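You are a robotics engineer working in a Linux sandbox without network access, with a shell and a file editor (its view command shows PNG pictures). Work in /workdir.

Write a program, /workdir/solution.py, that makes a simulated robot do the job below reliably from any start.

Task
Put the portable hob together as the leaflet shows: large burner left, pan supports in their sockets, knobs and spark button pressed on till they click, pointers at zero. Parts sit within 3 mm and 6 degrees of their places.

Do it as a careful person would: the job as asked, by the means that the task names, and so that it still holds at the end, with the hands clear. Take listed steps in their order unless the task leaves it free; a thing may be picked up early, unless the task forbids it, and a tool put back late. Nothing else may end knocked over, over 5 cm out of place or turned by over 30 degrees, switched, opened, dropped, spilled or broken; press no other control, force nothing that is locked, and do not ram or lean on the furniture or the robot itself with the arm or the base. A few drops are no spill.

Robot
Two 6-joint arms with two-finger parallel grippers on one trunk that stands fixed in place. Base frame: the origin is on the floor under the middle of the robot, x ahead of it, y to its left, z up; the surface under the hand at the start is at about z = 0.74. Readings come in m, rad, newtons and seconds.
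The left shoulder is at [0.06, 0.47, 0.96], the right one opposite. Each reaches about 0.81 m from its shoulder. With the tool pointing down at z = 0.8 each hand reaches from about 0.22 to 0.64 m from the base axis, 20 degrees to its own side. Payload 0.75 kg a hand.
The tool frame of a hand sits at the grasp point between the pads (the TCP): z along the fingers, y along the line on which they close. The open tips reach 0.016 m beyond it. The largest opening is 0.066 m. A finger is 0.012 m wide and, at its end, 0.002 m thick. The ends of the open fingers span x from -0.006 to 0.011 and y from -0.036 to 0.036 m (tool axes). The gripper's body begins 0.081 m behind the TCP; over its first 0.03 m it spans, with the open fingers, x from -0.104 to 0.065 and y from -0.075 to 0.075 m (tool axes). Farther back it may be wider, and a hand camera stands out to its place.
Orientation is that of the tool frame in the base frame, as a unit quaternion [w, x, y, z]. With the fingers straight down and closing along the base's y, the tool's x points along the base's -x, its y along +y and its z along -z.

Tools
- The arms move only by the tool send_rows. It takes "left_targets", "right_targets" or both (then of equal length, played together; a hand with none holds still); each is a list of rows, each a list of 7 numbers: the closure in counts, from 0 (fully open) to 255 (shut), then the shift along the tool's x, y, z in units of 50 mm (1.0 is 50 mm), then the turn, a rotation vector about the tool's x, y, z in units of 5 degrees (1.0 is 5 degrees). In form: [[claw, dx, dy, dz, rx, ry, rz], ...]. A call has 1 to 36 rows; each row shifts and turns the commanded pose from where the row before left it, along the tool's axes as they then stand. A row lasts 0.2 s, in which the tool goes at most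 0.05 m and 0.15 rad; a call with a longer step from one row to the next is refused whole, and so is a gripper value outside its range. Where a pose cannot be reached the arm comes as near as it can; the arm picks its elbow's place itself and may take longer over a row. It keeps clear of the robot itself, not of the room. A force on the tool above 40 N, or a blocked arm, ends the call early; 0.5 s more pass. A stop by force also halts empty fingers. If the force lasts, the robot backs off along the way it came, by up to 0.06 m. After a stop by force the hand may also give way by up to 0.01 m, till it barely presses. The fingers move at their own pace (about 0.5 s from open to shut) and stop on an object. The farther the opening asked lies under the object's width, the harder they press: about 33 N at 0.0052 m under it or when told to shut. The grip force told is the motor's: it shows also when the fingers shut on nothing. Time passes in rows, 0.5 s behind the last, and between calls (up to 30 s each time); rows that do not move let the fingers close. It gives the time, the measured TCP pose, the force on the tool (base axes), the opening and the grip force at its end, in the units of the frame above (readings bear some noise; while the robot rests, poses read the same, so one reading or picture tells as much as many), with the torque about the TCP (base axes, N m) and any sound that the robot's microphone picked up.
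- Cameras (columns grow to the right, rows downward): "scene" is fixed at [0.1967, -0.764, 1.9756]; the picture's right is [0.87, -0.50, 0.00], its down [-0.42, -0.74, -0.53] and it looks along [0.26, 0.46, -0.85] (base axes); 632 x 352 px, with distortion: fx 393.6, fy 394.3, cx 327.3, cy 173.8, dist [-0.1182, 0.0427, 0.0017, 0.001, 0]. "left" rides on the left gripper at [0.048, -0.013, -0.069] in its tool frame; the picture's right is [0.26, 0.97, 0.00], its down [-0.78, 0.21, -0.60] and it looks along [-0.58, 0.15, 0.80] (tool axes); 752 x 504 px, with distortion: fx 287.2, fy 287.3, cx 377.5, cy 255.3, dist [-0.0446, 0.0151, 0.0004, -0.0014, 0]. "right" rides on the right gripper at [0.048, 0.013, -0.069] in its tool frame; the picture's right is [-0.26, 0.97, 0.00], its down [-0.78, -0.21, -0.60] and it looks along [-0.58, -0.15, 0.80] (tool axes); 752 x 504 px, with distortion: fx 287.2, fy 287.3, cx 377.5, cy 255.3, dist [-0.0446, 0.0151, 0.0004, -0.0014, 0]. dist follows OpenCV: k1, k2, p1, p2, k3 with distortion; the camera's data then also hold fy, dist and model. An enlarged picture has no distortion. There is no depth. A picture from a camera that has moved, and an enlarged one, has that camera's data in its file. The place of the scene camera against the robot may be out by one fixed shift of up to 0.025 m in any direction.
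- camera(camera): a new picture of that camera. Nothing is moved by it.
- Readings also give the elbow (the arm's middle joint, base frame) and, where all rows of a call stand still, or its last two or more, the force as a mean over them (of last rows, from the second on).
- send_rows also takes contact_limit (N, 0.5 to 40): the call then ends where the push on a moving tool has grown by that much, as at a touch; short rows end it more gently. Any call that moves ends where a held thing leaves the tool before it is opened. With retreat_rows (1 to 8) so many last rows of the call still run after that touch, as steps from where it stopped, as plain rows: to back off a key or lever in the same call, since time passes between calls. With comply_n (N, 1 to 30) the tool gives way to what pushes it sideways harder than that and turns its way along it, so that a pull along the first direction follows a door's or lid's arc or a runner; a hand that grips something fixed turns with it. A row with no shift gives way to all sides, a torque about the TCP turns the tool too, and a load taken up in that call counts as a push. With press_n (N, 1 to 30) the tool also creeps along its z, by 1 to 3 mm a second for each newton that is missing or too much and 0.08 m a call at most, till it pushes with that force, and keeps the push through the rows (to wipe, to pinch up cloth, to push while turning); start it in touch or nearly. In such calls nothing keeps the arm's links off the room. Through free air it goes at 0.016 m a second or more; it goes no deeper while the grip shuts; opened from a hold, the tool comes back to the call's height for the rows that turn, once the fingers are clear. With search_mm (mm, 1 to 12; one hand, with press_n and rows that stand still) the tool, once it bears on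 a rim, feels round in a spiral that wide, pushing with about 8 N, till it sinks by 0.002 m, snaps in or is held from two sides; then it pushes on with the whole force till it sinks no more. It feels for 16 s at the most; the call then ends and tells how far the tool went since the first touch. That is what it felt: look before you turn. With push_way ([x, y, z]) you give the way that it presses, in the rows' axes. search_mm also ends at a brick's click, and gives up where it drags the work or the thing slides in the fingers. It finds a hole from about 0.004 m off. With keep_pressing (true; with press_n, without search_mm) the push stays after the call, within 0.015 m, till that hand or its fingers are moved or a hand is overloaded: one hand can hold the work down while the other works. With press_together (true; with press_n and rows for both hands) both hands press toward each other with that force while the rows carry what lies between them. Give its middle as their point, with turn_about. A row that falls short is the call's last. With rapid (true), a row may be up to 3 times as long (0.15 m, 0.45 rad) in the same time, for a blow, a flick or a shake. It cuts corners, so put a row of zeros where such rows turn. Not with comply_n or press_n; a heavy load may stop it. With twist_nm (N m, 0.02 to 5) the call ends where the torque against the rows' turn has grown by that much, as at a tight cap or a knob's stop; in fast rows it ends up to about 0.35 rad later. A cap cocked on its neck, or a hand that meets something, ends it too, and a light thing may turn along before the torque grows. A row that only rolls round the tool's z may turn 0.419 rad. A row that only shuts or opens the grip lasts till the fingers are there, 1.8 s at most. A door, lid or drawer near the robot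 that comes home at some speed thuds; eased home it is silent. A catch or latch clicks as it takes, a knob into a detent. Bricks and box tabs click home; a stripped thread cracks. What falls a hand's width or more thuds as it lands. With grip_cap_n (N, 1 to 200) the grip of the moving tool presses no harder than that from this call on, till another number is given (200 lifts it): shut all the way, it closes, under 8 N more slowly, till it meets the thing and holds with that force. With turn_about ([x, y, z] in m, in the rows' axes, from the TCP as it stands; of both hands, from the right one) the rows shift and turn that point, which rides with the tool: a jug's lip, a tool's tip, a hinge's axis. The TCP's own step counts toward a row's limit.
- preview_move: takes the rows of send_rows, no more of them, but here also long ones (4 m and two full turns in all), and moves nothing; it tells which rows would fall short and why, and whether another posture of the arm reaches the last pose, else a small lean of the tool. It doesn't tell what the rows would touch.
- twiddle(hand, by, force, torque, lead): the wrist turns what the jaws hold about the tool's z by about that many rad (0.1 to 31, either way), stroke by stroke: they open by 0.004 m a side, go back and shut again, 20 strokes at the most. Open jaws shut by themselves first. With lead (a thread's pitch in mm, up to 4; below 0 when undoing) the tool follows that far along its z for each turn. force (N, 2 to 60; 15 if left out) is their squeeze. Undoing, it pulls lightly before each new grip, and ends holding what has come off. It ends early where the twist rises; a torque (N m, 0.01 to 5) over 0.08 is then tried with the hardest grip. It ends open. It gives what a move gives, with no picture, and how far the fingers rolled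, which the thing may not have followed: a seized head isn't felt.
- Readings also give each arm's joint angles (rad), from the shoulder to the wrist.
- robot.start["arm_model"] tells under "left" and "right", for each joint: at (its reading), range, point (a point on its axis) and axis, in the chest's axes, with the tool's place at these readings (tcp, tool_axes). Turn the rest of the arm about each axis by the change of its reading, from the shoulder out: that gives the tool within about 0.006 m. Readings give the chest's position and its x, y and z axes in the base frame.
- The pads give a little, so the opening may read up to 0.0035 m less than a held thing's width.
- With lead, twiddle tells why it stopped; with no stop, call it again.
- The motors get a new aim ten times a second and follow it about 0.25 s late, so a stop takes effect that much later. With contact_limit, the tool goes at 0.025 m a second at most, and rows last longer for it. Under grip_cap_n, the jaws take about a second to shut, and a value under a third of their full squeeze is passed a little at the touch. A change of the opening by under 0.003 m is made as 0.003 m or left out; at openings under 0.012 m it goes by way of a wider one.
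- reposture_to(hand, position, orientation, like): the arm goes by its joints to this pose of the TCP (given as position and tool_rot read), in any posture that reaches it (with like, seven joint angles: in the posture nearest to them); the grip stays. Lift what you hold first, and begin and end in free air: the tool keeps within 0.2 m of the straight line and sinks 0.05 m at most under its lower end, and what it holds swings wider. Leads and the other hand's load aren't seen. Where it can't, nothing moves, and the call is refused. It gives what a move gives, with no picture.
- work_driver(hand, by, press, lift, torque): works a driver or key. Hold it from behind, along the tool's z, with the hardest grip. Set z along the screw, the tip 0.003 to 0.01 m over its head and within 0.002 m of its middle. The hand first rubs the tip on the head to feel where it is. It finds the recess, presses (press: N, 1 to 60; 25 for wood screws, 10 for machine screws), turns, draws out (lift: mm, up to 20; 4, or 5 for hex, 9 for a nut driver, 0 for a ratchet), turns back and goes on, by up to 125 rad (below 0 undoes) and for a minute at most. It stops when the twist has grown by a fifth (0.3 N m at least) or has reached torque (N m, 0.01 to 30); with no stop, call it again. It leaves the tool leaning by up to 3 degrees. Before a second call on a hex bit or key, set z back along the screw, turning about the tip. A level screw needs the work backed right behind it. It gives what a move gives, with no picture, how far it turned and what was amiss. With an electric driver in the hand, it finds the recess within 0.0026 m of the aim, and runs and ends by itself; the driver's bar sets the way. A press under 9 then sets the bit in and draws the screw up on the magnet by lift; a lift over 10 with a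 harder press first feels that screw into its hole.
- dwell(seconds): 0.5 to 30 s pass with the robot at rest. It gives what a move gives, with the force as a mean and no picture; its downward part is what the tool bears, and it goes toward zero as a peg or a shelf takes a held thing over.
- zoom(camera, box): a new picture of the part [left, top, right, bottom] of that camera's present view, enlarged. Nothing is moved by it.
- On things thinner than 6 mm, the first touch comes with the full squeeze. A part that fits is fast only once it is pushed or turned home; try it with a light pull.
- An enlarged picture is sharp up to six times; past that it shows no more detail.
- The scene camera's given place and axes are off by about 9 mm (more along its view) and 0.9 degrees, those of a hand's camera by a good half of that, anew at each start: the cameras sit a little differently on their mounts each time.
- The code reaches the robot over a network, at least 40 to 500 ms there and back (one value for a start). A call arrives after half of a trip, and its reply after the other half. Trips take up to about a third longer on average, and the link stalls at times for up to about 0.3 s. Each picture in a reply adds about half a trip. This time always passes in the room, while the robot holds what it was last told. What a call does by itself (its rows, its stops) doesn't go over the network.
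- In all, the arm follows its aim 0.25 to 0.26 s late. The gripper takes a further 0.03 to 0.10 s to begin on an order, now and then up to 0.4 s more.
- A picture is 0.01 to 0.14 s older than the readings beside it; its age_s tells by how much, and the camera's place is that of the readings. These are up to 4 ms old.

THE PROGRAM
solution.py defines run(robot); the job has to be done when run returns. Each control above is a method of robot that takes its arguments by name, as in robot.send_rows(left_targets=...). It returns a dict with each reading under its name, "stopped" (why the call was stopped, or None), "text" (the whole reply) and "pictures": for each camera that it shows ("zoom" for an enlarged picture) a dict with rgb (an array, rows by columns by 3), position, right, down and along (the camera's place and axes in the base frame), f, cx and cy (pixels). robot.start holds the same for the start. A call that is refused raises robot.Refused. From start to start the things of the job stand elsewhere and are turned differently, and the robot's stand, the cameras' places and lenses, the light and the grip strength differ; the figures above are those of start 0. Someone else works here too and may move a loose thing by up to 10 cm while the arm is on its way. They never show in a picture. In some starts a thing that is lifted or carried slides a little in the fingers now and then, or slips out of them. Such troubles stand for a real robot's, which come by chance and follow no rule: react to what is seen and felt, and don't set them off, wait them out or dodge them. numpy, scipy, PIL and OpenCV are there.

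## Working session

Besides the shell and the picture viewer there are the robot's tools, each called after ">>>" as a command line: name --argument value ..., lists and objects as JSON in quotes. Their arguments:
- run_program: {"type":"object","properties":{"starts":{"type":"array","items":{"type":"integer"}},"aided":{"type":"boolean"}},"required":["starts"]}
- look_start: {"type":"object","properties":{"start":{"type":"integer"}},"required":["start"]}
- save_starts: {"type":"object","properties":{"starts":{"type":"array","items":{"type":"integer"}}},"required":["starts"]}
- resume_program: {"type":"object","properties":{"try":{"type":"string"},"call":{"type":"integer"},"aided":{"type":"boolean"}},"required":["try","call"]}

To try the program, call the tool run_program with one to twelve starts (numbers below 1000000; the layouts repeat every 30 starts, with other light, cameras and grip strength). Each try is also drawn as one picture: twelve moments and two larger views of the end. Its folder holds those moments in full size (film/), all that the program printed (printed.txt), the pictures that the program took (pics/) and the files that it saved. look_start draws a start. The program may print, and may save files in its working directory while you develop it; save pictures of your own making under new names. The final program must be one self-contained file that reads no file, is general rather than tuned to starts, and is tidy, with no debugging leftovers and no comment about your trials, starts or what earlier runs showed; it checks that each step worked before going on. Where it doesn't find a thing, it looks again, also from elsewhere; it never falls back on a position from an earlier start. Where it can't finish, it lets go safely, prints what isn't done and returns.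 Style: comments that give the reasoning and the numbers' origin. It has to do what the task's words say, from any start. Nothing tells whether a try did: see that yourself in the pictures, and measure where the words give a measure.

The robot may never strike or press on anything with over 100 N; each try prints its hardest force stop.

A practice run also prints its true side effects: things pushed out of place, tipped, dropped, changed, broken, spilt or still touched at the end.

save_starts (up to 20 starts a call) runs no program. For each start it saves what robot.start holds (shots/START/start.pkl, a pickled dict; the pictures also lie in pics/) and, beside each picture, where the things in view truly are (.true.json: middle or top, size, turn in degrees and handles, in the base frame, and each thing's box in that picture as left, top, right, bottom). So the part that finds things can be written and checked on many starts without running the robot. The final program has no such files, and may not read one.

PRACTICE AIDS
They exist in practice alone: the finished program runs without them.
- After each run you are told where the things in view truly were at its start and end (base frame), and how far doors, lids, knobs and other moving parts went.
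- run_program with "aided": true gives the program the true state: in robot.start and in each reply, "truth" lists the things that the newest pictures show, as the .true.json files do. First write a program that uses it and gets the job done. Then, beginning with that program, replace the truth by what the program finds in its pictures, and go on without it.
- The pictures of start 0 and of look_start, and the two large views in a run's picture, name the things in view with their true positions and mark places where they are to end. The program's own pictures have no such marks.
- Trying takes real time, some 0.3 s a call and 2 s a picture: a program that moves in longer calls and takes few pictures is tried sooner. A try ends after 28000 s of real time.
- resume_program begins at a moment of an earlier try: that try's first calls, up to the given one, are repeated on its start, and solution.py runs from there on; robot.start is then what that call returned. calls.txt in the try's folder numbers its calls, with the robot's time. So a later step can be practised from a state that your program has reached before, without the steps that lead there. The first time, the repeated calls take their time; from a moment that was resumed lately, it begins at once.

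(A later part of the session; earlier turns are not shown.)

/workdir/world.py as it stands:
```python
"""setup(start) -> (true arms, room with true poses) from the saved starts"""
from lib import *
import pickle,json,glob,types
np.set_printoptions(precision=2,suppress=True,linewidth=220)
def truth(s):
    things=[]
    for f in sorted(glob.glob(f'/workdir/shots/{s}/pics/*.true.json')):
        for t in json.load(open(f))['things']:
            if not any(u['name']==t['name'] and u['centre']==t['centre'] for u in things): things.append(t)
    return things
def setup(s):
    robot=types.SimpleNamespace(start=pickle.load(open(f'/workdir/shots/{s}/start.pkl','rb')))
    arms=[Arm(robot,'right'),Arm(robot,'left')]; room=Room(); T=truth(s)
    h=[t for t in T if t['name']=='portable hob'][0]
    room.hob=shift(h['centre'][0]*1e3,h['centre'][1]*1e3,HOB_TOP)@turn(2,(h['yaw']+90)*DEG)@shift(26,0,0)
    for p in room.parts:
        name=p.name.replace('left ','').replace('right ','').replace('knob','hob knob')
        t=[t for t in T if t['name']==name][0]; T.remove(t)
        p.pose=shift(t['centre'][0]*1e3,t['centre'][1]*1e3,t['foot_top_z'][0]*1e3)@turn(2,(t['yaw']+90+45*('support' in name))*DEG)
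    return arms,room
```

```bash
cd /workdir && cat src/c_parts.py
```

```text
# ---------------------------------------------------------------- the parts
# A part's frame lies in the middle of its underside, with z up.

def brightness(colours):
    return float(np.median(colours.max(axis=1))) if len(colours) else np.nan


def tint(colours):
    """The median colour over its strongest channel."""
    colour = np.median(colours, axis=0) + 4 if len(colours) else np.full(3, np.nan)
    return colour / colour.max()


def is_grey(colours):
    return tint(colours).min() > 0.7


def is_brass(colours):
    red, green, blue = tint(colours)
    return red > 0.95 and green > 0.5 and blue < 0.85 * green


def bar_outline(middle, tangent, width, height, eye):
    """Both silhouette edges of a dark level bar of rectangular section."""
    side = np.cross(tangent, UP)
    right = np.cross(tangent, eye - middle)
    corner = side * np.sign(np.sum(right * side, axis=1))[:, None] * width / 2 + UP * np.sign(right[:, 2:]) * height / 2
    return np.vstack([np.c_[middle + s * corner, tangent, np.full(len(middle), s)] for s in (1, -1)])


class Kind:
    """A sort of part. The defaults are those of a round one that is pinched across its diameter.

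    Each sort adds outline(eye), its edges as seen from there, and plausible(view, pose), a test of its colours.
    """

    symmetry = 0          # 0: round; n: the same after 1/n of a turn
    sharpest = 3.0        # pixels per mm beyond which detail only disturbs the outline
    on_top = True         # whether it still lies open when all is done
    clicks = False        # whether it is pressed home
    entry = 5.0           # how far above its seat it meets what guides it
    sway = 0.2            # how far it may turn in the fingers, as far as a picture can tell
    flattest = 0.5        # its outline holds for lines of sight whose cosine with its axis is above this
    overturned = None     # the sort that it is when it lies on its face, if it can be turned back

    def __init__(self, radius, height, grip_height):
        self.radius, self.height, self.grip_height = radius, height, grip_height
        self.key = radius, height                 # the circle (radius, z) by which it is first spotted
        self.width = 2 * radius                   # between the fingers when it is held
        self.opening = min(self.width + 14, FULL_OPENING)
        self.columns = np.array([[0, 0, radius, height]])        # it as an obstacle: x, y, radius, height

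    def hides(self, eye, X):
        return hidden_by(prism(self.radius + 1, 0, self.height + 0.5), eye, X)

    def proven_by(self, fit):
        """Whether a fit shows what tells it from the same part the other way up."""
        return True

    def fills(self, opening):
        """Whether shut fingers at that opening hold it; their pads give by up to 3.5 mm."""
        return max(self.width - 4, 0.6) < opening < self.width + 2

    def grips(self):
        """Grip poses and their costs: a leaning hand reaches farther, and with its camera on top it sees best."""
        lean, roll = grid(np.arange(10, 49, 3) * DEG, [0, np.pi]).T
        poses = shift(0, 0, self.grip_height) @ leaning(0, lean, roll)
        return poses, np.where(roll > 0, np.abs(lean - 0.4), 1 + 8 * lean)

    def rests(self):
        """The poses in which it can be put down on a flat top."""
        return turn(2, np.arange(0, 360 if self.symmetry else 1, 20) * DEG)

    def way_out(self, grip):
        """The line on which the open fingers come and go, as a step that rises by 1 mm."""
        way = UP - grip[2, 1] * grip[:3, 1]      # as steep as can be without closing in on the part
        return way / way[2]

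    def hull(self):
        return np.vstack([ring_points(self.radius, self.height / 2, 12), ring_points(self.radius / 2, 0, 6)])


class Overturned(Kind):
    """A head, ring or cap that has fallen on its face: a disc of some profile, with its stem or spigot on top."""

    sway = 0.02

    def __init__(self, kind, has_colour, profile, spigot, bore=None):
        super().__init__(kind.radius, kind.height, 9.7)
        self.has_colour, self.profile, self.spigot, self.bore = has_colour, profile, spigot, bore

    def outline(self, eye):
        disc = turned(self.profile, eye)
        shows = ~hidden_by(prism(self.spigot + 1, 0, self.height), eye, disc[:, :3])
        return np.vstack([disc[shows]] + [circle(r, self.height) for r in (self.spigot, self.bore) if r])

    def plausible(self, view, T):
        return self.has_colour(view.colours(apply(T, ring_points(self.spigot - 2, self.height, 24))))

    def proven_by(self, fit):
        """Only the spigot's edge tells it from one that is right side up, on which the grain matches to about 0.2."""
        edge, steps = moved(fit.pose, circle(self.spigot, self.height)), np.arange(-1, 1.1, 0.5)
        edge = edge[fit.view.sees(edge[:, :3])]
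        return len(edge) > 30 and fit.view.match(edge, shift(grid(steps, steps, [0])), 1).max() > 0.4

    def grips(self):
        """By its rim, with the fingertips' lower corners 3 mm over the table."""
        lean = np.arange(10, 47, 6) * DEG
        return shift(0, 0, self.grip_height) @ leaning(0, lean, np.pi) @ shift(0, 0, 4), np.zeros(len(lean))

    def brinks(self):
        """Poses on its edge, 25 degrees past the upright, from which it topples right side up onto the origin."""
        tilt = 115 * DEG
        depth = max(r * np.sin(tilt) - z * np.cos(tilt) for r, z in self.profile + [(self.spigot, self.height)])
        return turn(2, np.arange(90, 271, 30) * DEG) @ shift(-25, 0, depth) @ turn(1, tilt)


class Liner(Kind):
    """A dish of bright sheet, with a hole that goes over the burner's boss."""

    entry, on_top = 16.0, False

    def __init__(self):
        super().__init__(57.5, 14.0, 7.5)
        self.key, self.width, self.opening = (56.6, 14.0), 2.0, 10.0
        floor, wall = [0, 0, 47, 2], np.insert(ring_points(52, 14, 36), 2, 6.0, axis=1)
        self.columns = np.vstack([floor, wall])

    def outline(self, eye):
        floor, skirt, bore = circle(44.7, 2, 0, 64), circle(57.5, 12.3, 0, 80), circle(19.6, 0, 0, 40)
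        rise = (eye[2] - 2) / np.maximum(np.sum(np.cross(floor[:, 3:6], UP) * (eye - floor[:, :3]), axis=1), 1e-3)
        edges = [circle(57.5, 14, 0, 80), floor[rise > 1.2], circle(19.6, 2, 0, 40)]
        if norm(eye) < 200:        # from near by the sheet's thickness shows, and one edge could pass for the next
            edges += [circle(55.7, 14, 0, 80), skirt[facing(skirt, eye)], bore[~facing(bore, eye)]]
        return np.vstack(edges)

    def hides(self, eye, X):
        on_floor = eye + (X - eye) * np.minimum((eye[2] - 2) / (eye[2] - X[:, 2:]), 1)
        return super().hides(eye, X) & (norm(on_floor[:, :2]) > 19) & (X[:, 2] < norm(X[:, :2]).clip(47) - 43)

    def plausible(self, view, T):
        return is_grey(view.colours(apply(T, ring_points(33, 2, 24))))

    def grips(self):
        """Too wide for the hand, it is taken by its wall, which slopes at 47 degrees, 8 mm down from the rim."""
        return shift(-51.1, 0, self.grip_height) @ leaning(0, 43.3 * DEG, np.array([1, -1]) * np.pi / 2), np.zeros(2)

    def way_out(self, grip):
        return grip[:3, 2] / grip[2, 2]          # along the wall

    def hull(self):
        return np.vstack([ring_points(57.5, 12, 24), ring_points(45, 0, 24), ring_points(25, 0, 8)])


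class Head(Kind):
    """A stem, a cone and a hollow face. If it falls, it is apt to lie on its side."""

    entry, on_top, flattest = 16.0, False, -0.5

    def __init__(self, radius):
        super().__init__(radius, 33.0, 20.0)
        self.overturned = Overturned(self, is_grey, [(radius, 0), (radius, 9), (17, 17.8)], 8.8)

    def shows_face(self, eye):
        return unit(eye - self.height * UP)[2] > 0.55

    def outline(self, eye):
        rim = np.vstack([circle(self.radius, 33, 0, 64), circle(self.radius - 3, 33, 0, 48)])
        if self.shows_face(eye):
            return np.vstack([rim, circle(7.9, 26.4, 1, 32)])
        body = turned([(17, 15.2), (self.radius, 24), (self.radius, 33)], eye)
        stem = turned([(9.8, 0.5), (9.8, 15)], eye)
        edges = [body[~hidden_by(prism(9.8, 0, 15), eye, body[:, :3])],
                 stem[~hidden_by(prism(self.radius - 3, 15.2, 33), eye, stem[:, :3])]]
        return np.vstack(edges + [rim[::2]] if eye[2] > 60 else edges)

    def plausible(self, view, T):
        """Grey, unless it lies and mirrors the table, and with a dark hole in its face."""
        floor, hole = (view.colours(apply(T, ring_points(r, 27, 12))) for r in (12, 3))
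        grey = tint(floor).min() > (0.7 if tilt_of(T) < 0.3 else 0.45)
        return grey and (brightness(hole) < 0.75 * brightness(floor) or not self.shows_face(apply(inv(T), view.eye)))

    def grips(self):
        """Also from the side, with the pads square on its rim, which is 24 to 33 mm up."""
        poses, costs = super().grips()
        lean, roll = grid(np.arange(50, 111, 6) * DEG, [0, np.pi]).T
        sideways = shift(0, 0, 28) @ leaning(0, lean, roll) @ shift(0, 0, 5)
        return np.vstack([poses, sideways]), np.r_[costs, 2 + lean + 3 * (roll == 0)]

    def rests(self):
        """On the edges of its stem and its rim, with its face toward the robot, from where it can be stood up."""
        tilt = np.arctan2(23, self.radius - 9.8)
        return turn(2, np.arange(135, 226, 30) * DEG) @ shift(-15, 0, 9.8 * np.sin(tilt)) @ turn(1, tilt)


class Ring(Kind):
    """A toothed brass ring."""

    on_top = False
    sharpest = 1.3        # blurs away the teeth, which are 1.7 mm deep
    sway = 0.004          # the teeth and the bore's wall mimic a tilt

    def __init__(self, radius, bore):
        super().__init__(radius, 16.0, 9.0)
        self.bore, self.key = bore, (radius - 0.8, 16.0)
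        self.overturned = Overturned(self, is_brass, [(radius, 0), (radius, 11)], radius - 5.5, bore + 1)

    def outline(self, eye):
        foot = circle(self.bore + 1, 0, 0, 48)
        through_bore = norm(foot[:, :2] + (eye[:2] - foot[:, :2]) * 16 / eye[2]) < self.bore - 0.5
        return np.vstack([drum(self.radius - 0.7, 5, 15.5, eye, 0, 72), circle(self.bore + 0.7, 15.5, 0, 48),
                          foot[through_bore]])

    def plausible(self, view, T):
        return is_brass(view.colours(apply(T, ring_points((self.radius + self.bore) / 2, 16, 24))))


class Cap(Kind):
    """A dark disc on a spigot."""

    sway = 0.004          # a disc's silhouette hardly shows a tilt

    def __init__(self, radius):
        super().__init__(radius, 13.0, 7.5)
        self.key = radius, 9.5
        self.overturned = Overturned(self, is_grey, [(radius, 2.2), (radius, 7.7)], radius - 10.5)

    def outline(self, eye):
        return drum(self.radius, 5.3, 10.8, eye, 0, 96)

    def plausible(self, view, T):
        """Dark, grey and smooth: other round things have edges inside."""
        X = apply(T, np.vstack([ring_points(self.radius * k, 12, 16) for k in (0.15, 0.3, 0.45, 0.6, 0.75)]))
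        top, round_it = view.colours(X), view.colours(apply(T, ring_points(self.radius + 10, 0, 24)))
        if not (is_grey(top) and brightness(top) < 0.85 * brightness(round_it)):
            return False
        return np.mean(norm(view.sample(view.project(X[view.sees(X)]), view.slope(1)))) < 0.43


class Support(Kind):
    """Four legs on a circle of 68 mm, a hoop round them, and a prong inward from the top of each."""

    symmetry, entry = 4, 6.5

    def __init__(self):
        super().__init__(71.0, 61.0, 52.0)
        self.key, self.width, self.opening = (68.0, 22.5), 4.7, 18.0
        prongs = np.vstack([ring_points(r, 61, 4) for r in np.linspace(39, 68, 5)])
        self.columns = np.insert(np.vstack([prongs, ring_points(68, 26, 48)]), 2, 4.0, axis=1)

    def hides(self, eye, X):
        under, over = (norm((X + (eye - X) * (z - X[:, 2:]) / (eye[2] - X[:, 2:]))[:, :2]) for z in (19, 26))
        hoop = (np.minimum(under, over) < 72) & (np.maximum(under, over) > 64) & (X[:, 2] < 19)
        prong, leg = box([35, -3.3, 53], [72, 3.3, 62]), box([64, -3.8, 0], [72, 3.8, 53])
        quarters = turn(2, np.arange(4) * np.pi / 2)
        bars = [hidden_by(bar, apply(T, eye), apply(T, X)) for T in quarters for bar in (prong, leg)]
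        return np.any([hoop] + bars, axis=0)

    def outline(self, eye):
        hoop = circle(67.9, 22.5, 0, 72)
        hoop = hoop[np.abs(hoop[:, :2]).min(axis=1) > 8]
        bars = [bar_outline(hoop[:, :3], hoop[:, 3:6], 6, 6, eye)]
        for out in ring_points(1, 0, 4):
            prong = line(36 * out + 57.5 * UP, 65 * out + 57.5 * UP, 0, 8, 0.1)
            bars.append(bar_outline(prong[:, :3], prong[:, 3:6], 4.7, 7, eye))
            leg = np.vstack([line(68 * out + a * UP, 68 * out + b * UP, 0, 5, 0.1) for a, b in ((1, 18), (28, 53))])
            right = 2.9 * unit(np.cross(UP, eye - 68 * out))
            if eye[2] < 5 * norm((eye - 68 * out)[:2]):
                bars += [leg + [*(s * right), 0, 0, 0, s] for s in (1, -1)]
        return np.vstack(bars)

    def plausible(self, view, T):
        hoop, inside = (brightness(view.colours(apply(T, ring_points(r, 22.5, 36)))) for r in (68, 57))
        return hoop < 0.85 * inside

    def grips(self):
        """By a prong, near its inner end, where the weight has the least lever."""
        lean, roll = grid(np.arange(0, 31, 5) * DEG, [0, np.pi]).T
        return shift(-44, 0, self.grip_height) @ leaning(0, lean, roll), 2 * np.abs(lean - 0.45) + 0.5 * (roll == 0)

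    def hull(self):
        return np.vstack([ring_points(68, 0, 4), ring_points(70, 19.5, 24), ring_points(36, 54, 4)])


class Knob(Kind):
    """A round foot with a bar on top; the white pointer lies along x."""

    symmetry, clicks, entry, sway = 1, True, 12.0, 0.03

    def __init__(self):
        super().__init__(18.0, 27.4, 17.5)
        self.key, self.width, self.opening = (17.0, 6.5), 11.0, 25.0

    def outline(self, eye):
        foot, shoulder = circle(17.9, 0, 1, 72), circle(16.2, 12.7, 1, 72)
        foot = np.where(facing(foot, eye, 0.13)[:, None], foot, shoulder)
        bar = box([-17, -6.5, 13], [17, 6.5, 28])
        pointer = polygon([(2, -1.63), (13.7, -1.63), (13.7, 1.63), (2, 1.63)], 27.4, -1, 6)
        return np.vstack([foot[~hidden_by(bar, eye, foot[:, :3])], pointer])

    def plausible(self, view, T):
        foot, round_it = (brightness(view.colours(apply(T, ring_points(r, z, 16)))) for r, z in ((11, 14.7), (28, 0)))
        pointer = view.colours(apply(T, ring_points(9, 27.4, 36)))
        return foot < 0.55 * round_it and pointer.max(initial=0) > 2.5 * foot

    def grips(self):
        """By the bar, which squares it to the hand, with the fingertips just over the foot."""
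        lean, roll = grid(np.arange(-30, 31, 5) * DEG, [0, np.pi]).T
        return shift(0, 0, self.grip_height + 5 * np.abs(np.sin(lean))) @ leaning(0, lean, roll), 2 * np.abs(lean)


class Button(Kind):
    """A red stud."""

    clicks, entry, sway = True, 12.0, 0.004

    def __init__(self):
        super().__init__(9.0, 18.0, 9.0)
        self.key = 9.0, 10.0

    def outline(self, eye):
        return np.vstack([drum(9, 0, 16.2, eye, 0, 48), circle(7.05, 18.2, 0, 24)])

    def plausible(self, view, T):
        """Red, where glare does not whiten it."""
        colours = view.colours(apply(T, np.vstack([ring_points(r, 12, 12) for r in (2, 4, 6, 8)]))) + 4
        return np.sum(colours[:, 1:].max(axis=1) < 0.55 * colours[:, 0]) > 14

    def grips(self):
        lean, roll = grid(np.arange(0, 41, 5) * DEG, [0, np.pi]).T
        return shift(0, 0, self.grip_height) @ leaning(0, lean, roll), lean + 0.5 * (roll == 0)


# ---------------------------------------------------------------- parts in pictures
# Laid on the right place, 0.7 or more of an outline is on edges; laid on a wrong one, about 0.3.
# The limits on a fit's support lie between these, the higher the less is known beforehand.

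def locate(view, kind, start, aside, depth=3.0, tilt=0.008):
    """Fit a part that stands about upright; aside, depth and tilt say how well its pose is known."""
    view = view.reduced(kind.sharpest / view.scale(start[:3, 3]))
    return Fit(view, kind.outline, start, [tilt, tilt, 0.05 if kind.symmetry else 1e-4, aside, aside, depth])


def locate_held(view, kind, start, grip, carried):
    """Fit a part in the fingers, where it may have settled a little if it was carried since the last picture.

    Glare and the hob's edges can fake a larger turn or slide, so that counts only if it fits clearly better.
    """
    view = view.reduced(kind.sharpest / view.scale(start[:3, 3]))

    def fit(turns, shifts, search=True):
        return Fit(view, kind.outline, start, [*np.minimum(turns, kind.sway), *shifts], grip, search)

    best = fit([0.02, 0.01, 0.03], [1, 0.7, 1]) if carried else fit([0.002] * 3, [0.3] * 3, search=False)
    swung = fit([0.05, 0.1, 0.04], [1.5, 1, 1.5])
    best = swung if swung.support > max(best.support + 0.08, 0.6) else best
    if best.support < (0.55 if carried else 0.3):
        slid = fit([0.07, 0.2, 0.04], [4, 1, 4])
        best = slid if slid.support > max(best.support + 0.2, 0.65) else best
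    return best


def headings(view, kind, T):
    """The pose turned so that a knob's pointer or a support's prongs lie on those in the picture."""
    if not kind.symmetry:
        return T
    mark = np.array([[6, 0, 27.4], [9, 0, 27.4], [12, 0, 27.4]] if kind.symmetry == 1 else
                    np.vstack([ring_points(r, 60, 4) for r in range(40, 68, 4)]), float)
    poses = T @ turn(2, np.arange(0, 2 * np.pi / kind.symmetry, 1.5 * DEG))
    light = view.sample(view.project(apply(poses, mark))).max(axis=-1).mean(axis=-1)
    light = ndimage.gaussian_filter1d(light, 2, mode='wrap')
    return poses[np.argmax(light) if kind.symmetry == 1 else np.argmin(light)]


def circles(view, kind, level):
    """The places at a level round which edges run like a part's key circle; the clearest first."""
    radius, height = kind.key
    cell, half = 1.5, 280                # the picture is laid flat on the circle's level, 840 mm square
    steps = cell * np.arange(-half, half)
    plane = grid(view.eye[0] + steps, view.eye[1] + steps, [level + height])
    pixels = view.project(plane).reshape(2 * half, 2 * half, 2)
    inside = np.all((pixels > 0) & (pixels < view.rgb.shape[1::-1]), axis=-1)
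    gy, gx = np.moveaxis(slope_of(view.sample(pixels), 1.5) * inside[..., None], -1, 0)
    doubled = (gx + 1j * gy) ** 2 / (np.hypot(gx, gy) + 1e-6)     # doubling the angle drops the edge's sign
    count = int(radius / cell) + 4
    reach = np.arange(-count, count + 1) * cell
    offset = reach[:, None] + 1j * reach
    bands = (radius - 3.5, radius + 3.5) if kind.symmetry == 4 else (radius,)
    kernel = sum(np.exp(-((np.abs(offset) - band) / cell) ** 2) for band in bands)
    kernel = kernel / kernel.sum() * np.exp(2j * np.angle(offset))
    score = sum(cv2.filter2D(np.float32(part(doubled)), -1, np.float32(part(kernel))) for part in (np.real, np.imag))
    peaks = np.flatnonzero((score > 0.22) & (score == ndimage.maximum_filter(score, int(radius / cell) | 1)))
    middles = plane[peaks[np.argsort(-score.ravel()[peaks])]]
    return middles[unit(view.eye - middles)[:, 2] > 0.68] - height * UP        # flatter views deceive


def confirm(view, kind, start, aside, depth=3.0, tilt=0.008):
    """The fit of a part near that pose, if the colours are right and a good part of its outline shows; else None."""
    if not kind.plausible(view, start):
        return None
    fit = locate(view, kind, headings(view, kind, start), aside, depth, tilt)
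    fit = locate(view, kind, headings(view, kind, fit.pose), 1.5, depth, tilt) if kind.symmetry else fit
    whole = len(kind.outline(apply(inv(fit.pose), view.eye)))
    return fit if fit.support > 0.55 and fit.count > 0.45 * whole and kind.plausible(view, fit.pose) else None


def clearest_first(fits):
    return sorted(filter(None, fits), key=lambda fit: -fit.support)


def spot(view, kind, level):
    """The poses of all parts of a kind that stand upright at that level, the clearest first."""
    fits = clearest_first(confirm(view, kind, shift(place), 2.5) for place in circles(view, kind, level)[:12])
    # The level is surer than a distance told from the size: slide each along the line of sight onto it.
    height = kind.key[1]
    return [shift(view.on_level(view.project(apply(fit.pose, height * UP[None])), level + height)[0] - height * UP)
            @ turn(2, yaw_of(fit.pose)) for fit in fits if fit.support > 0.65 and abs(fit.pose[2, 3] - level) < 10]


def likenesses(view, kind, near, within):
    """Rough poses, the likeliest first, of a part whose middle is about within so many mm of a place.

    Its outline at every lean and distance is slid over a small picture of that place, in which the
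    edges are sorted by their direction (12 of them) beforehand.
    """
    cell = max(min(kind.radius, 40) / 22, 1 / kind.sharpest)
    reach, rim = int(within / cell), int(1.4 * np.hypot(kind.radius, kind.height / 2) / cell)
    patch = view.toward(near, cell, reach + rim)
    slope = patch.slope(1) @ [1, 1j]
    slope = 2 * slope / (1 + np.abs(slope))          # grey on white makes faint edges
    slope = slope * np.exp(-1j * np.pi / 12 * np.arange(12))[:, None, None]
    votes = sliding_window_view(np.float32(np.abs(slope.real) - np.abs(slope.imag)), (2 * reach + 1,) * 2, axis=(1, 2))
    steps = rim + np.arange(2 * reach + 1)
    ray, rays = patch.camera[:3, 2], unit(patch.rays(grid(steps, steps)[:, ::-1]))
    distances = norm(near - view.eye) + np.arange(-45, 46, 15)
    in_view = [view.sees(view.eye + distance * rays) for distance in distances]
    leans = grid(np.arange(-8, 9), np.arange(-8, 9), [0], [0], [0], [0]) * 12 * DEG
    leans, poses, scores = pose_of(leans[norm(leans) < 1.6]), [], []
    for T in shift(near) @ leans[leans[:, :3, 2] @ -ray > kind.flattest] @ shift(-kind.height / 2 * UP):
        outline = moved(T, kind.outline(apply(inv(T), view.eye)))
        _, evenly_spaced = np.unique(patch.project(outline[:, :3]) // 3 @ [1, 1j], return_index=True)
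        for distance, seen in zip(distances, in_view):
            there = shift(view.eye + distance * ray - near)
            pixels, normals = patch.normals(moved(there, outline[evenly_spaced]))
            columns, rows = np.clip(np.round(pixels).astype(int) - reach, 0, 2 * rim).T
            ways = np.round(np.angle(normals @ [1, 1j]) * 12 / np.pi).astype(int) % 12
            score = sum(votes[k] for k in zip(ways, rows, columns)).ravel() * seen / len(ways)
            swing = pose_of(np.r_[np.cross(ray, rays[np.argmax(score)]), view.eye]) @ shift(-view.eye)
            poses.append(swing @ there @ T)
            scores.append(score.max())
    return np.array(poses)[np.argsort(scores)[::-1]]


def spot_aslant(view, kind, near, within):
    """Fits of a part near a place, however it leans; the clearest first."""
    starts, fits = likenesses(view, kind, near, within), []
    while len(starts) and len(fits) < 6:        # several, for a circle looks the same when it leans the other way
        fits.append(confirm(view, kind, starts[0], 3, 4, 0.07))
        aside = norm(np.cross(starts[:, :3, 3] - starts[0, :3, 3], unit(near - view.eye)))
        starts = starts[(tilt_of(inv(starts[0]) @ starts) > 20 * DEG) | (aside > 15)]
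    return clearest_first(fits)


def agreed(views, kind, guesses):
    """Of several guesses at a part's pose, the one that pictures from different sides bear out best; or None."""
    def trial(pose):
        apt = [view for view in views if unit(view.eye - pose[:3, 3]) @ pose[:3, 2] > kind.flattest]
        fits = [locate(view, kind, pose, 2, 2, 0.03) for view in apt]
        fits = [fit for fit in fits if fit.support > 0.55 and fit.count > 30 and kind.plausible(fit.view, fit.pose)]
        if len(fits) < 3 or not any(map(kind.proven_by, fits)):
            return 0.0, None
        mean = pose @ pose_of(np.mean([vector_of(inv(pose) @ fit.pose) for fit in fits], axis=0))
        return sum(fit.support for fit in fits), settled(mean)

    return max(map(trial, guesses), key=lambda result: result[0])[1]
```

```bash
cd /workdir && cp solution_026.py solution.py && sed -n 1,110p src/a_geom.py && cat xall.py && cat harness.py && ls runs | tail -30
```

```text
"""Puts the portable hob together in the leaflet's order: liners, heads, rings, caps, supports, knobs and button.

The arms' readings are some mm and degrees off, more than the seats allow. So each arm is first calibrated on
the hob's marks, and all fine moves are measured with the hand's camera, by laying outlines on the edges of a
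picture: the part against the fingers when it is taken, and against the hob when it is put in. A part counts
as fitted once it is seen in its seat with the fingers off it. A part that has slipped or been moved is looked
for, and the step is begun anew.
"""
import copy
from functools import partial

import cv2
import numpy as np
from numpy.lib.stride_tricks import sliding_window_view
from scipy import ndimage
from scipy.optimize import least_squares
from scipy.spatial.transform import Rotation

DEG = np.pi / 180
UP = np.array([0.0, 0.0, 1.0])
FULL_OPENING = 66.0


# ---------------------------------------------------------------- geometry
# Lengths are in mm, angles in rad, poses are 4 x 4 matrices (or stacks of them).

def shift(x, y=None, z=None):
    """A translation, given as one vector or as three numbers."""
    v = np.asarray(x, float) if y is None else np.stack(np.broadcast_arrays(x, y, z), -1)
    T = np.tile(np.eye(4), v.shape[:-1] + (1, 1))
    T[..., :3, 3] = v
    return T


def turn(axis, angle):
    """A rotation about the coordinate axis 0, 1 or 2."""
    i, j = (axis + 1) % 3, (axis + 2) % 3
    T = np.tile(np.eye(4), np.shape(angle) + (1, 1))
    T[..., i, i] = T[..., j, j] = np.cos(angle)
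    T[..., j, i] = np.sin(angle)
    T[..., i, j] = -np.sin(angle)
    return T


def pose_of(x):
    """The pose with rotation vector x[:3] and translation x[3:]."""
    T = shift(x[..., 3:])
    T[..., :3, :3] = Rotation.from_rotvec(x[..., :3]).as_matrix()
    return T


def vector_of(T):
    """The inverse of pose_of."""
    return np.concatenate([Rotation.from_matrix(T[..., :3, :3]).as_rotvec(), T[..., :3, 3]], -1)


def inv(T):
    return np.linalg.inv(T)


def apply(T, X):
    return X @ np.swapaxes(T[..., :3, :3], -1, -2) + (T[..., None, :3, 3] if T.ndim > 2 else T[:3, 3])


def norm(v):
    return np.linalg.norm(v, axis=-1)


def unit(v):
    return v / np.maximum(norm(v), 1e-9)[..., None]


def wrap(angle, period=2 * np.pi):
    return (angle + period / 2) % period - period / 2


def yaw_of(T):
    return np.arctan2(T[..., 1, 0], T[..., 0, 0])


def tilt_of(T):
    return np.arccos(np.clip(T[..., 2, 2], -1, 1))


def upright(T):
    """The same place and heading, without tilt."""
    return shift(T[..., :3, 3]) @ turn(2, yaw_of(T))


def settled(T):
    """A part's pose without its tilt, if that is no more than pictures feign (6 degrees)."""
    return upright(T) if tilt_of(T) < 0.1 else T


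def leaning(azimuth, lean, roll=0.0):
    """Fingers down, leaning toward the azimuth. Roll 0 puts the camera on the side the hand comes from."""
    return turn(2, azimuth) @ turn(1, np.pi - lean) @ turn(2, roll)


def grid(*axes):
    return np.stack(np.meshgrid(*axes, indexing='ij'), -1).reshape(-1, len(axes))


def ring_points(radius, z, count):
    a = np.arange(count) * 2 * np.pi / count
    return np.c_[radius * np.cos(a), radius * np.sin(a), np.full(count, z)]
def main(robot):
    instrument(robot); run_job(robot)
def run(robot): dev(main,robot)


# ======== development harness (not part of the final program)
import pickle, sys, time, traceback, os
np.set_printoptions(precision=2, suppress=True, linewidth=220)
class Rec:
    def __init__(s, robot, n0=0):
        s.r=robot; s.start=robot.start; s.Refused=robot.Refused; s.log=[]; s.n=n0; s.notes=[]
    def __getattr__(s, name):
        f=getattr(s.r,name)
        def call(**kw):
            s.n+=1
            rep=f(**kw)
            slim=dict(rep); slim['pictures']={k:{a:b for a,b in p.items() if a!='rgb'} for k,p in (rep.get('pictures') or {}).items()}
            s.log.append((s.n,name,kw,slim))
            if name not in('zoom','camera'):
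                extra=[l for l in rep['text'].split('\n') if l and not l.startswith(('left_','right_','chest','time')) and 'joints allow' not in l and 'stops so far' not in l and l!=rep['stopped']]
                if extra or rep['stopped']: print('  call',s.n,name,rep['stopped'],extra)
            return rep
        return call
def note(robot,**kw): robot.notes.append(dict(n=robot.n,**kw))
def dev(main,robot,n0=0):
    out=sys.stdout; sys.stdout=open('log.txt','w',buffering=1); rec=Rec(robot,n0); t=time.process_time()
    try: main(rec)
    except BaseException as e: traceback.print_exc(file=sys.stdout); print(repr(e),file=out)
    finally:
        st={k:v for k,v in rec.start.items() if k!='pictures'}; st['pictures']={k:{a:(b if a!='rgb' else np.zeros(b.shape[:2]+(0,))) for a,b in p.items()} for k,p in (rec.start.get('pictures') or {}).items()}
        pickle.dump(dict(start=st,log=rec.log,notes=rec.notes),open('log.pkl','wb'))
        print('calls',rec.n,'cpu',round(time.process_time()-t),file=out); sys.stdout.close(); sys.stdout=out

def instrument(rec):
    """log fits and moves"""
    G=globals(); st={}
    def wrapm(cls,name,after):
        f=getattr(cls,name)
        def g(self,*a,**k):
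            r=f(self,*a,**k); after(self,r,*a,**k); return r
        setattr(cls,name,g)
    def T(): return 'n%d t%.0f'%(rec.n,next((l[3]['time_s'] for l in rec.log[::-1] if 'time_s' in l[3]),0))
    def looked(arm,v,*a,**k):
        st['v']=v; st['n']=rec.n; note(rec,kind='look',side=arm.side,camera=v.camera,grip=arm.grip,opening=arm.opening,q=arm.q,hob=st['job'].room.hob if 'job' in st else None,held=arm.held)
    wrapm(Arm,'look',looked)
    def fitted(fit,r,view,model,start,*a,**k):
        name=type(model.__self__).__name__+str(int(model.__self__.radius)) if hasattr(model,'__self__') else model.__name__
        caller=[f.name for f in traceback.extract_stack()]
        if 'spot_aslant' in caller or 'agreed' in caller: return
        o=fit.outline(); quiet='spot' in caller
        note(rec,kind='fit',name=name,pose=fit.pose,start=start,support=fit.support,count=fit.count,pix=st['v'].project(o[:,:3]),spot=quiet)
        if 'locate_held' in caller: rec.notes.pop()
        elif 'spot' not in caller:
            d=vector_of(inv(start)@fit.pose); print(T(),'  fit',name,'sup %.2f n %d'%(fit.support,fit.count),'d',np.round(d[:3]/DEG,1),np.round(d[3:],1))
    wrapm(Fit,'__init__',fitted)
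    lh=G['locate_held']
    def locate_held(view,kind,start,grip,carried):
        fit=lh(view,kind,start,grip,carried)
        name=type(kind).__name__+str(int(kind.radius)); o=fit.outline(); d=vector_of(inv(grip)@fit.pose@inv(start)@grip)
        note(rec,kind='fit',name=name,pose=fit.pose,start=start,support=fit.support,count=fit.count,pix=st['v'].project(o[:,:3]),spot=False,held=True)
        print(T(),'  held',name,'sup %.2f n %d'%(fit.support,fit.count),'d',np.round(d[:3]/DEG,1),np.round(d[3:],1)); return fit
    G['locate_held']=locate_held
    ff=Arm.follow
    def follow(arm,path,*a,**k):
        q0=arm.q; r=ff(arm,path,*a,**k); e=arm.grip[:3,3]-arm.grip_at(path[-1])[:3,3]
        print(T(),'  mv',arm.side[0],len(path),'by',np.round(arm.grip_at(path[-1])[:3,3]-arm.grip_at(q0)[:3,3],1),'err',np.round(e,1),'dq',np.round(1e3*(arm.q-path[-1])).astype(int),'F',np.round(arm.force).astype(int),'w %.1f'%arm.opening); return r
    Arm.follow=follow
    wrapm(Arm,'push',lambda arm,r,q,f:print(T(),' push',f,arm.grip[:3,3],arm.force))
    wrapm(Arm,'set_opening',lambda arm,r,*a,**k:print(T(),' opening',a,'%.1f'%arm.opening,arm.reply[arm.side+'_grasp_force']))
    wrapm(Job,'calibrate',lambda j,r,arm:print(T(),'CAL',arm.side,arm.errors[:10]/DEG,arm.errors[10:13],arm.errors[13:16]/DEG,arm.errors[16:],vector_of(j.room.hob)))
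    wrapm(Job,'take_stock',lambda j,r,v:print(T(),'stock',[(p.name,np.round(p.pose[:3,3]).tolist(),round(yaw_of(p.pose)/DEG)) for p in j.room.parts if p.pose is not None and not p.fitted and st.get(p.name) is not p.pose and not st.update({p.name:p.pose})]))
    def routed(j,r,p):
        f=lambda G:'az%4.0f lean%3.0f %s'%(np.arctan2(G[1,2],G[0,2])/DEG,np.arccos(-G[2,2])/DEG,'top' if G[2,0]>0 else 'bot')
        print(T(),'ROUTE',p.name,r[2].side,f(p.pose@r[0]),'->',f(j.room.hob@r[3]@r[1]),r[3][:3,3])
    wrapm(Job,'route',routed)
    wrapm(Job,'see_held',lambda j,seat,g:print(T(),' held vs seat',np.round(vector_of(inv(seat[0])@j.load.pose)*([1/DEG]*3+[1]*3),1)))
    wrapm(Job,'is_seated',lambda j,r,p:print(T(),'SEATED?',p.name,r,None if p.pose is None else np.round(np.array(offset(j.room.hob@p.seat,p.pose,p.kind))*[1,1,1/DEG],1)))
    wrapm(Job,'go_over',lambda j,r,arm,p,*a:print(T(),'GO_OVER',arm.side,p.round(),r))
    sv=Job.survey
    def survey(j,part,guess):
        n0=rec.n; others=[(p.name,p.pose) for p in j.room.others(part)]; r=sv(j,part,guess); ns=[x['n'] for x in rec.notes if x['kind']=='look' and x['n']>n0]
        name={'Liner':'drip liner','Support':'pan support','Knob':'hob knob'}.get(type(part.kind).__name__,part.name); mid=lambda P:apply(P,part.kind.height/2*UP)
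        tr=[t for l in rec.log if l[0] in ns for t in l[3].get('truth') or [] if t['name']==name]
        t=min(tr,key=lambda t:norm(np.array(t['centre'])*1e3-mid(guess))) if tr else None
        d=lambda P:'%s tilt %.0f az %.0f'%(mid(P).round(),tilt_of(P)/DEG,np.arctan2(P[1,2],P[0,2])/DEG)
        print(T(),'SURVEY',part.name,ns,'guess',d(guess),'->',r and type(part.kind).__name__+' '+d(part.pose),'| true',t and ((np.array(t['centre'])*1e3).round(),t['tilt']))
        note(rec,kind='survey',name=part.name,views=ns,guess=guess,pose=part.pose,truth=t,hob=j.room.hob,others=others); return r
    Job.survey=survey
    wrapm(Room,'move_hob',lambda room,r,h:print(T(),'HOB MOVED',vector_of(h)))
    ji=Job.__init__
    def init(j,*a): ji(j,*a); st['job']=j
    Job.__init__=init
    return st
def checkpoint(job,rec):
    for a in job.arms: a.robot=None
    open('ck%d.pkl'%rec.n,'wb').write(pickle.dumps(freeze(job)))
    for a in job.arms: a.robot=rec
    print('CHECKPOINT',rec.n)
def freeze(job):
    arms=[{k:v for k,v in a.__dict__.items() if k not in('robot','reply')} for a in job.arms]
    parts=[{k:v for k,v in p.__dict__.items() if k not in('kind','seat')} for p in job.room.parts]
    return dict(arms=arms,parts=parts,hob=job.room.hob,out=[job.arms.index(a) for a in job.out],arm=job.arms.index(job.arm))
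def thaw(rec,folder,n):
    import glob
    d=glob.glob('/workdir/runs/'+folder+'*')[0]; x=pickle.load(open(d+'/ck%d.pkl'%n,'rb'))
    real=rec.start; rec.start=pickle.load(open(d+'/log.pkl','rb'))['start']; job=Job(rec); rec.n=n
    for a,v in zip(job.arms,x['arms']): a.__dict__.update(v); a.reply=real
    for p,v in zip(job.room.parts,x['parts']): p.__dict__.update(v)
    job.room.hob=x['hob']; job.out=[job.arms[i] for i in x['out']]; job.arm=job.arms[x['arm']]
    return job
START=int(os.getcwd().rsplit('start',1)[1].split('_')[0]) if 'start' in os.getcwd() else -1
026_start102
026_start103
026_start104
026_start105
026_start106
026_start107
026_start108
026_start109
026_start110
026_start111
027_start22
027_start25
027_start8
027_start9
028_start112
028_start113
028_start114
028_start115
028_start116
028_start117
028_start118
028_start119
028_start120
028_start121
028_start122
028_start123
029_start2
029_start3
030_start2
030_start3
```

```bash
cd /workdir && grep -n "def over_hob" -A6 src/c_hob.py && grep -n "HOB_TOP\b" src/c_hob.py | head && grep -h "ROUTE\|FLIP\|CARRY\|FOUND\|INSTALLED\|SKIPPED" runs/030_start2/log.txt | head -60
```

```text
27:def over_hob(X):
28-    """Which points, given in the hob's frame, lie over its top."""
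29-    return np.all(np.abs(X - HOB_MIDDLE)[..., :2] < HOB_HALF[:2], axis=-1)
30-
31-
32-def hob_hides(eye, X):
33-    """Which points the hob's body and the burners' bosses hide from the eye."""
9:HOB_TOP = TABLE + 57
24:    return shift(hob[0, 3], hob[1, 3], HOB_TOP) @ turn(2, yaw_of(hob))
87:    seen = view.on_level(pixels, HOB_TOP)[:, :2] @ [1, 1j]
107:    start = shift(origin[best].real, origin[best].imag, HOB_TOP) @ turn(2, np.angle(factor[best]))
n51 t162 ROUTE small burner head left az -20 lean 34 top -> az -33 lean 34 top [ 0.  90.   0.5]
n70 t192 ROUTE small burner head right az  51 lean 34 top -> az  62 lean 34 top [  0.  -90.    0.5]
INSTALLED small burner head
FLIPPING large burner head cost 6.5 tilt 136
FOUND large burner head True Overturned 0 | true ([0.465, 0.03, 0.813], 180) 115
CARRYING large burner head [  5. 239. -49.] cost 4.0
NOT FOUND large burner head {'name': 'large burner head', 'centre': [0.584, 0.129, 0.768], 'size': [0.058, 0.058, 0.033], 'yaw': 80.0, 'tilt': 153, 'foot_top_z': [0.737, 0.798]} 152
SKIPPED large burner head Skip()
n152 t429 ROUTE large flame ring right az  75 lean 31 top -> az  52 lean 31 top [ 0. 90. 28.]
n194 t508 ROUTE large flame ring right az  35 lean 34 top -> az  37 lean 34 top [ 0. 90. 28.]
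n223 t578 ROUTE large flame ring right az  35 lean 34 top -> az  37 lean 34 top [ 0. 90. 28.]
n246 t650 ROUTE large flame ring right az  35 lean 34 top -> az  37 lean 34 top [ 0. 90. 28.]
n276 t730 ROUTE large flame ring right az  35 lean 34 top -> az  37 lean 34 top [ 0. 90. 28.]
n321 t830 ROUTE large flame ring right az  35 lean 34 top -> az  37 lean 34 top [ 0. 90. 28.]
n350 t899 ROUTE large flame ring right az  35 lean 34 top -> az  37 lean 34 top [ 0. 90. 28.]
n381 t975 ROUTE large flame ring right az  35 lean 34 top -> az  37 lean 34 top [ 0. 90. 28.]
n415 t1052 ROUTE large flame ring right az  35 lean 34 top -> az  37 lean 34 top [ 0. 90. 28.]
n450 t1129 ROUTE large flame ring right az  35 lean 34 top -> az  37 lean 34 top [ 0. 90. 28.]
n486 t1240 ROUTE large flame ring right az  35 lean 34 top -> az  37 lean 34 top [ 0. 90. 28.]
n518 t1329 ROUTE large flame ring right az  35 lean 34 top -> az  37 lean 34 top [ 0. 90. 28.]
n551 t1410 ROUTE large flame ring right az  35 lean 34 top -> az  37 lean 34 top [ 0. 90. 28.]
n582 t1488 ROUTE large flame ring right az  35 lean 34 top -> az  37 lean 34 top [ 0. 90. 28.]
SKIPPED large flame ring Setback('the large flame ring could not be fitted')
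FLIPPING small flame ring cost 4.4 tilt 115
FOUND small flame ring True Overturned 0 | true ([0.463, -0.249, 0.805], 180) 615
n615 t1588 ROUTE small flame ring right az -65 lean 40 top -> az  92 lean 75 bot [-120.   -120.     24.59]
FOUND small flame ring True Ring 0 | true ([0.464, -0.255, 0.805], 0) 635
n635 t1671 ROUTE small flame ring right az   0 lean 19 top -> az  22 lean 19 top [  0. -90.  28.]
INSTALLED small flame ring
FLIPPING large burner cap cost 16.0 tilt 115
FOUND large burner cap True Cap 0 | true ([0.462, 0.041, 0.803], 180) 678
n678 t1779 ROUTE large burner cap left az -39 lean 10 top -> az -38 lean 10 top [-120.  145.    0.]
n698 t1832 ROUTE large burner cap right az  82 lean 28 top -> az  52 lean 28 top [ 0.  90.  38.5]
n742 t1918 ROUTE large burner cap right az  60 lean 37 top -> az  52 lean 37 top [ 0.  90.  38.5]
n774 t1994 ROUTE large burner cap right az  25 lean 37 top -> az  32 lean 37 top [ 0.  90.  38.5]
n804 t2066 ROUTE large burner cap left az -15 lean 46 top -> az -88 lean 69 bot [-120.    120.     29.54]
FOUND large burner cap True Cap 0 | true ([0.459, 0.029, 0.803], 0) 826
n826 t2142 ROUTE large burner cap right az  35 lean 31 top -> az  37 lean 31 top [ 0.  90.  38.5]
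n861 t2226 ROUTE large burner cap left az -34 lean 40 top -> az -38 lean 40 top [ 0.  90.  38.5]
n895 t2305 ROUTE large burner cap right az  35 lean 34 top -> az  37 lean 34 top [ 0.  90.  38.5]
n927 t2382 ROUTE large burner cap right az  35 lean 37 top -> az  37 lean 37 top [ 0.  90.  38.5]
n957 t2453 ROUTE large burner cap right az  35 lean 34 top -> az  37 lean 34 top [ 0.  90.  38.5]
n987 t2520 ROUTE large burner cap right az  25 lean 37 top -> az  32 lean 37 top [ 0.  90.  38.5]
n1019 t2584 ROUTE large burner cap right az  50 lean 34 top -> az  52 lean 34 top [ 0.  90.  38.5]
n1049 t2648 ROUTE large burner cap right az  35 lean 34 top -> az  37 lean 34 top [ 0.  90.  38.5]
n1079 t2719 ROUTE large burner cap right az  50 lean 37 top -> az  52 lean 37 top [ 0.  90.  38.5]
SKIPPED large burner cap Setback('the large burner cap could not be fitted')
```

```bash
cd /workdir && cat runs/028_start115/printed.txt | head -30; wc -l runs/028_start115/calls.txt; cat mock.py | head -80
```

```text
large burner head: stopped in row 5 (left hand): the held thing left the tool; the commanded pose is now the measured one
Giving up: the large burner head could not be fitted
Not fitted: large burner head, large flame ring, small flame ring, large burner cap, small burner cap, left pan support, right pan support, right knob, spark button, left knob
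365 runs/028_start115/calls.txt
"""python mock.py START : runs solution.py against a fake robot with stubbed vision"""
import sys,os,pickle,json,numpy as np,types
sys.path.insert(0,'/workdir')
from world import setup
s=int(sys.argv[1]); d=f'/tmp/mock/m_start{s}'; os.makedirs(d,exist_ok=True)
tarms,world=setup(s); start=pickle.load(open(f'/workdir/shots/{s}/start.pkl','rb'))
os.chdir(d); S=types.ModuleType('S'); exec(compile(open('/workdir/solution.py').read(),'solution.py','exec'),S.__dict__)
from lib import *
import inspect,textwrap
exec(textwrap.dedent(inspect.getsource(Arm.inverse)).replace('a + b - 6','a + b - .5').replace('def inverse','def inverse2')); Arm.inverse=inverse2
rng=np.random.default_rng(s); opts=sys.argv[2:]
class Fake:
    class Refused(Exception): pass
    def __init__(r):
        r.start=start; r.A={a.side:a for a in tarms}; r.t=0; r.hold={}; r.worst=99; r.pics=0; r.calls=0
        for a in tarms: a.cmd=a.forward(a.q); a.w=66; a.lag=np.array([0,19,12,0,2,0])/1e3
    def reply(r,stopped=None,text=''):
        o=dict(stopped=stopped,text=text,time_s=r.t,pictures={},heard=text[7:] or None)
        for k,a in r.A.items(): o.update({k+'_joint angles':np.insert(a.signs*a.q,2,0),k+'_width':a.w/1e3,k+'_ft_force':[0,0,0],k+'_grasp_force':0})
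        return o
    def go(r,a,j):
        c,short=a.inverse(a.cmd); c=c+j; old=a.q; lv=a.levers(a.q); pl=a.PLAY+a.PLAY_PER_LEVER*abs(lv); a.q=np.clip(a.q,c+a.SAG*lv-pl,c+a.SAG*lv+pl)
        if np.abs(a.q-old).max()>0.4: print('MOCK joint jump',a.q,old)
        h=r.hold.get(a.side)
        if h:
            p,T=h; p.pose=a.grip@T
            for other in world.parts:
                seat=world.hob@other.seat
                if type(other.kind) is type(p.kind) and norm(seat[:2,3]-p.pose[:2,3])<25 and p.pose[2,3]<seat[2,3]-.3:
                    a.q=a.aim(a.grip[:3,3]+seat[:3,3]-p.pose[:3,3]); p.pose=a.grip@T
        near=min(world.parts,key=lambda p:norm(p.pose[:2,3]-a.grip[:2,3])-(44 if p.kind.radius>50 else 0))
        c=world.clearance(apply(a.grip,hand_points(a.w)),h[0] if h else near).min()
        if c<0: print('MOCK touch %.1f'%c,a.side,a.grip[:3,3].round())
    def send_rows(r,**k):
        side='left' if 'left_targets' in k else 'right'; a=r.A[side]; rows=np.array(k[side+'_targets']); r.calls+=1
        assert 1<=len(rows)<=36 and norm(rows[:,1:4]).max()<=1 and norm(rows[:,4:]).max()*5*DEG<=.15 and np.isfinite(rows).all()
        j=rng.normal(size=6)*[1,1,2,2,2,2]/1e3; r.t+=.75+.2*len(rows); text=''
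        for row in rows:
            want=66*(1-row[0]/255); h=r.hold.get(side)
            if h and want>h[0].kind.width+1:
                p=h[0]; p.pose=upright(p.pose); del r.hold[side]; h=None
            if not h and want<1 and a.w>want+1:
                for p in world.parts:
                    g=apply(inv(p.pose),a.grip[:3,3]); r0=51 if p.kind.radius==57.5 else 44 if p.kind.radius==71 else 0
                    if abs(norm(g[:2])-r0)<4 and abs(g[2]-p.kind.grip_height)<5: h=r.hold[side]=(p,inv(a.grip)@p.pose)
            a.w=h[0].kind.width-.5 if h else want
            a.cmd=a.cmd@pose_of(np.r_[row[4:]*5*DEG,row[1:4]*50]); r.go(a,j)
            if h and h[0].kind.clicks and a.cmd[2,3]<a.forward(a.q)[2,3]-8: text='heard: snap'
            if h and 'drop' in opts and h[0].pose[2,3]>830 and rng.random()<.01:
                p=h[0]; T=upright(p.pose); on=np.all(np.abs(apply(inv(world.hob),T[:3,3])-HOB_MIDDLE)[:2]<HOB_HALF[:2]); T[2,3]=HOB_TOP if on else BOARD; p.pose=T; del r.hold[side]; a.w=0
                print('MOCK drop',p.name,T[:3,3]); return r.reply('the thing left the tool')
        return r.reply(text=text)
    def reposture_to(r,hand,position,orientation,like):
        a=r.A[hand]; a.cmd=a.forward(a.signs*np.delete(like,2)); r.go(a,0); r.t+=1; return r.reply()
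    def zoom(r,camera,box):
        a=r.A[camera]; f,c,size=a.lens; assert 0<=box[0]<box[2]<=size[0] and 0<=box[1]<box[3]<=size[1],box
        r.cam=a.camera_at(a.q); k=size[0]/(box[2]-box[0]); r.t+=.4; r.pics+=1
        return dict(pictures=dict(zoom=dict(rgb=np.zeros((size[1],size[0],3),np.uint8),f=f*k,cx=(c[0]-box[0])*k,cy=(c[1]-box[1])*k)))
def same(a,b): return type(a).__name__==type(b).__name__ and a.radius==b.radius
CAM={}
del S.Fit.pose
def finit(f,view,model,start,sigma,about=None,search=True):
    span=[2*max(sigma[3:])] if sigma is not None else [0]
    f.view,f.model,f.pose,f.support,f.count,f.information,f.spread=view,model,start,0,0,np.eye(6)*[1e6,1e6,1e6,9,9,9],np.ones(6)*.1
    E=CAM.setdefault(view.camera.tobytes(),view.camera@inv(r.cam))
    if hasattr(model,'__self__'):
        k=model.__self__; c=[E@p.pose for p in world.parts if same(p.kind,k) and norm((E@p.pose)[:3,3]-start[:3,3])<max(span)+5]
        if not c: return
        n=k.symmetry; y=yaw_of(inv(c[0])@start); f.pose=c[0]@turn(2,y-wrap(y,2*np.pi/n) if n else y)
    elif model.__name__=='hob_outline': f.pose=E@world.hob
    o=f.outline(); f.count=len(o); f.support=1. if f.count>=12 else 0
S.Fit.__init__=finit
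S.find_hob=lambda v:(lambda f:f if f.count>120 else None)(S.Fit(v,S.hob_outline,world.hob,None))
S.spot=lambda v,k,level:[S.Fit(v,k.outline,p.pose,None).pose for p in world.parts if same(p.kind,k) and abs(p.pose[2,3]-level)<10 and v.sees(apply(p.pose,ring_points(k.radius,k.height,16))).mean()>.8]
for K in (S.Liner,S.Head,S.Ring,S.Cap,S.Support,S.Knob,S.Button): K.plausible=lambda *a:True
S.spot_aslant=lambda v,*a:[CAM.setdefault(v.camera.tobytes(),v.camera@inv(r.cam))][:0]
S.headings=lambda v,k,T:T
r=Fake(); S.run(r)
ok=[p.name for p in world.parts if not any(same(q.kind,p.kind) and norm((world.hob@p.seat)[:3,3]-q.pose[:3,3])<3 and abs(offset(world.hob@p.seat,q.pose,p.kind)[2])<.1 for q in world.parts)]
print('start',s,'time %.0f calls %d pics %d'%(r.t,r.calls,r.pics),'not seated:',ok)
```

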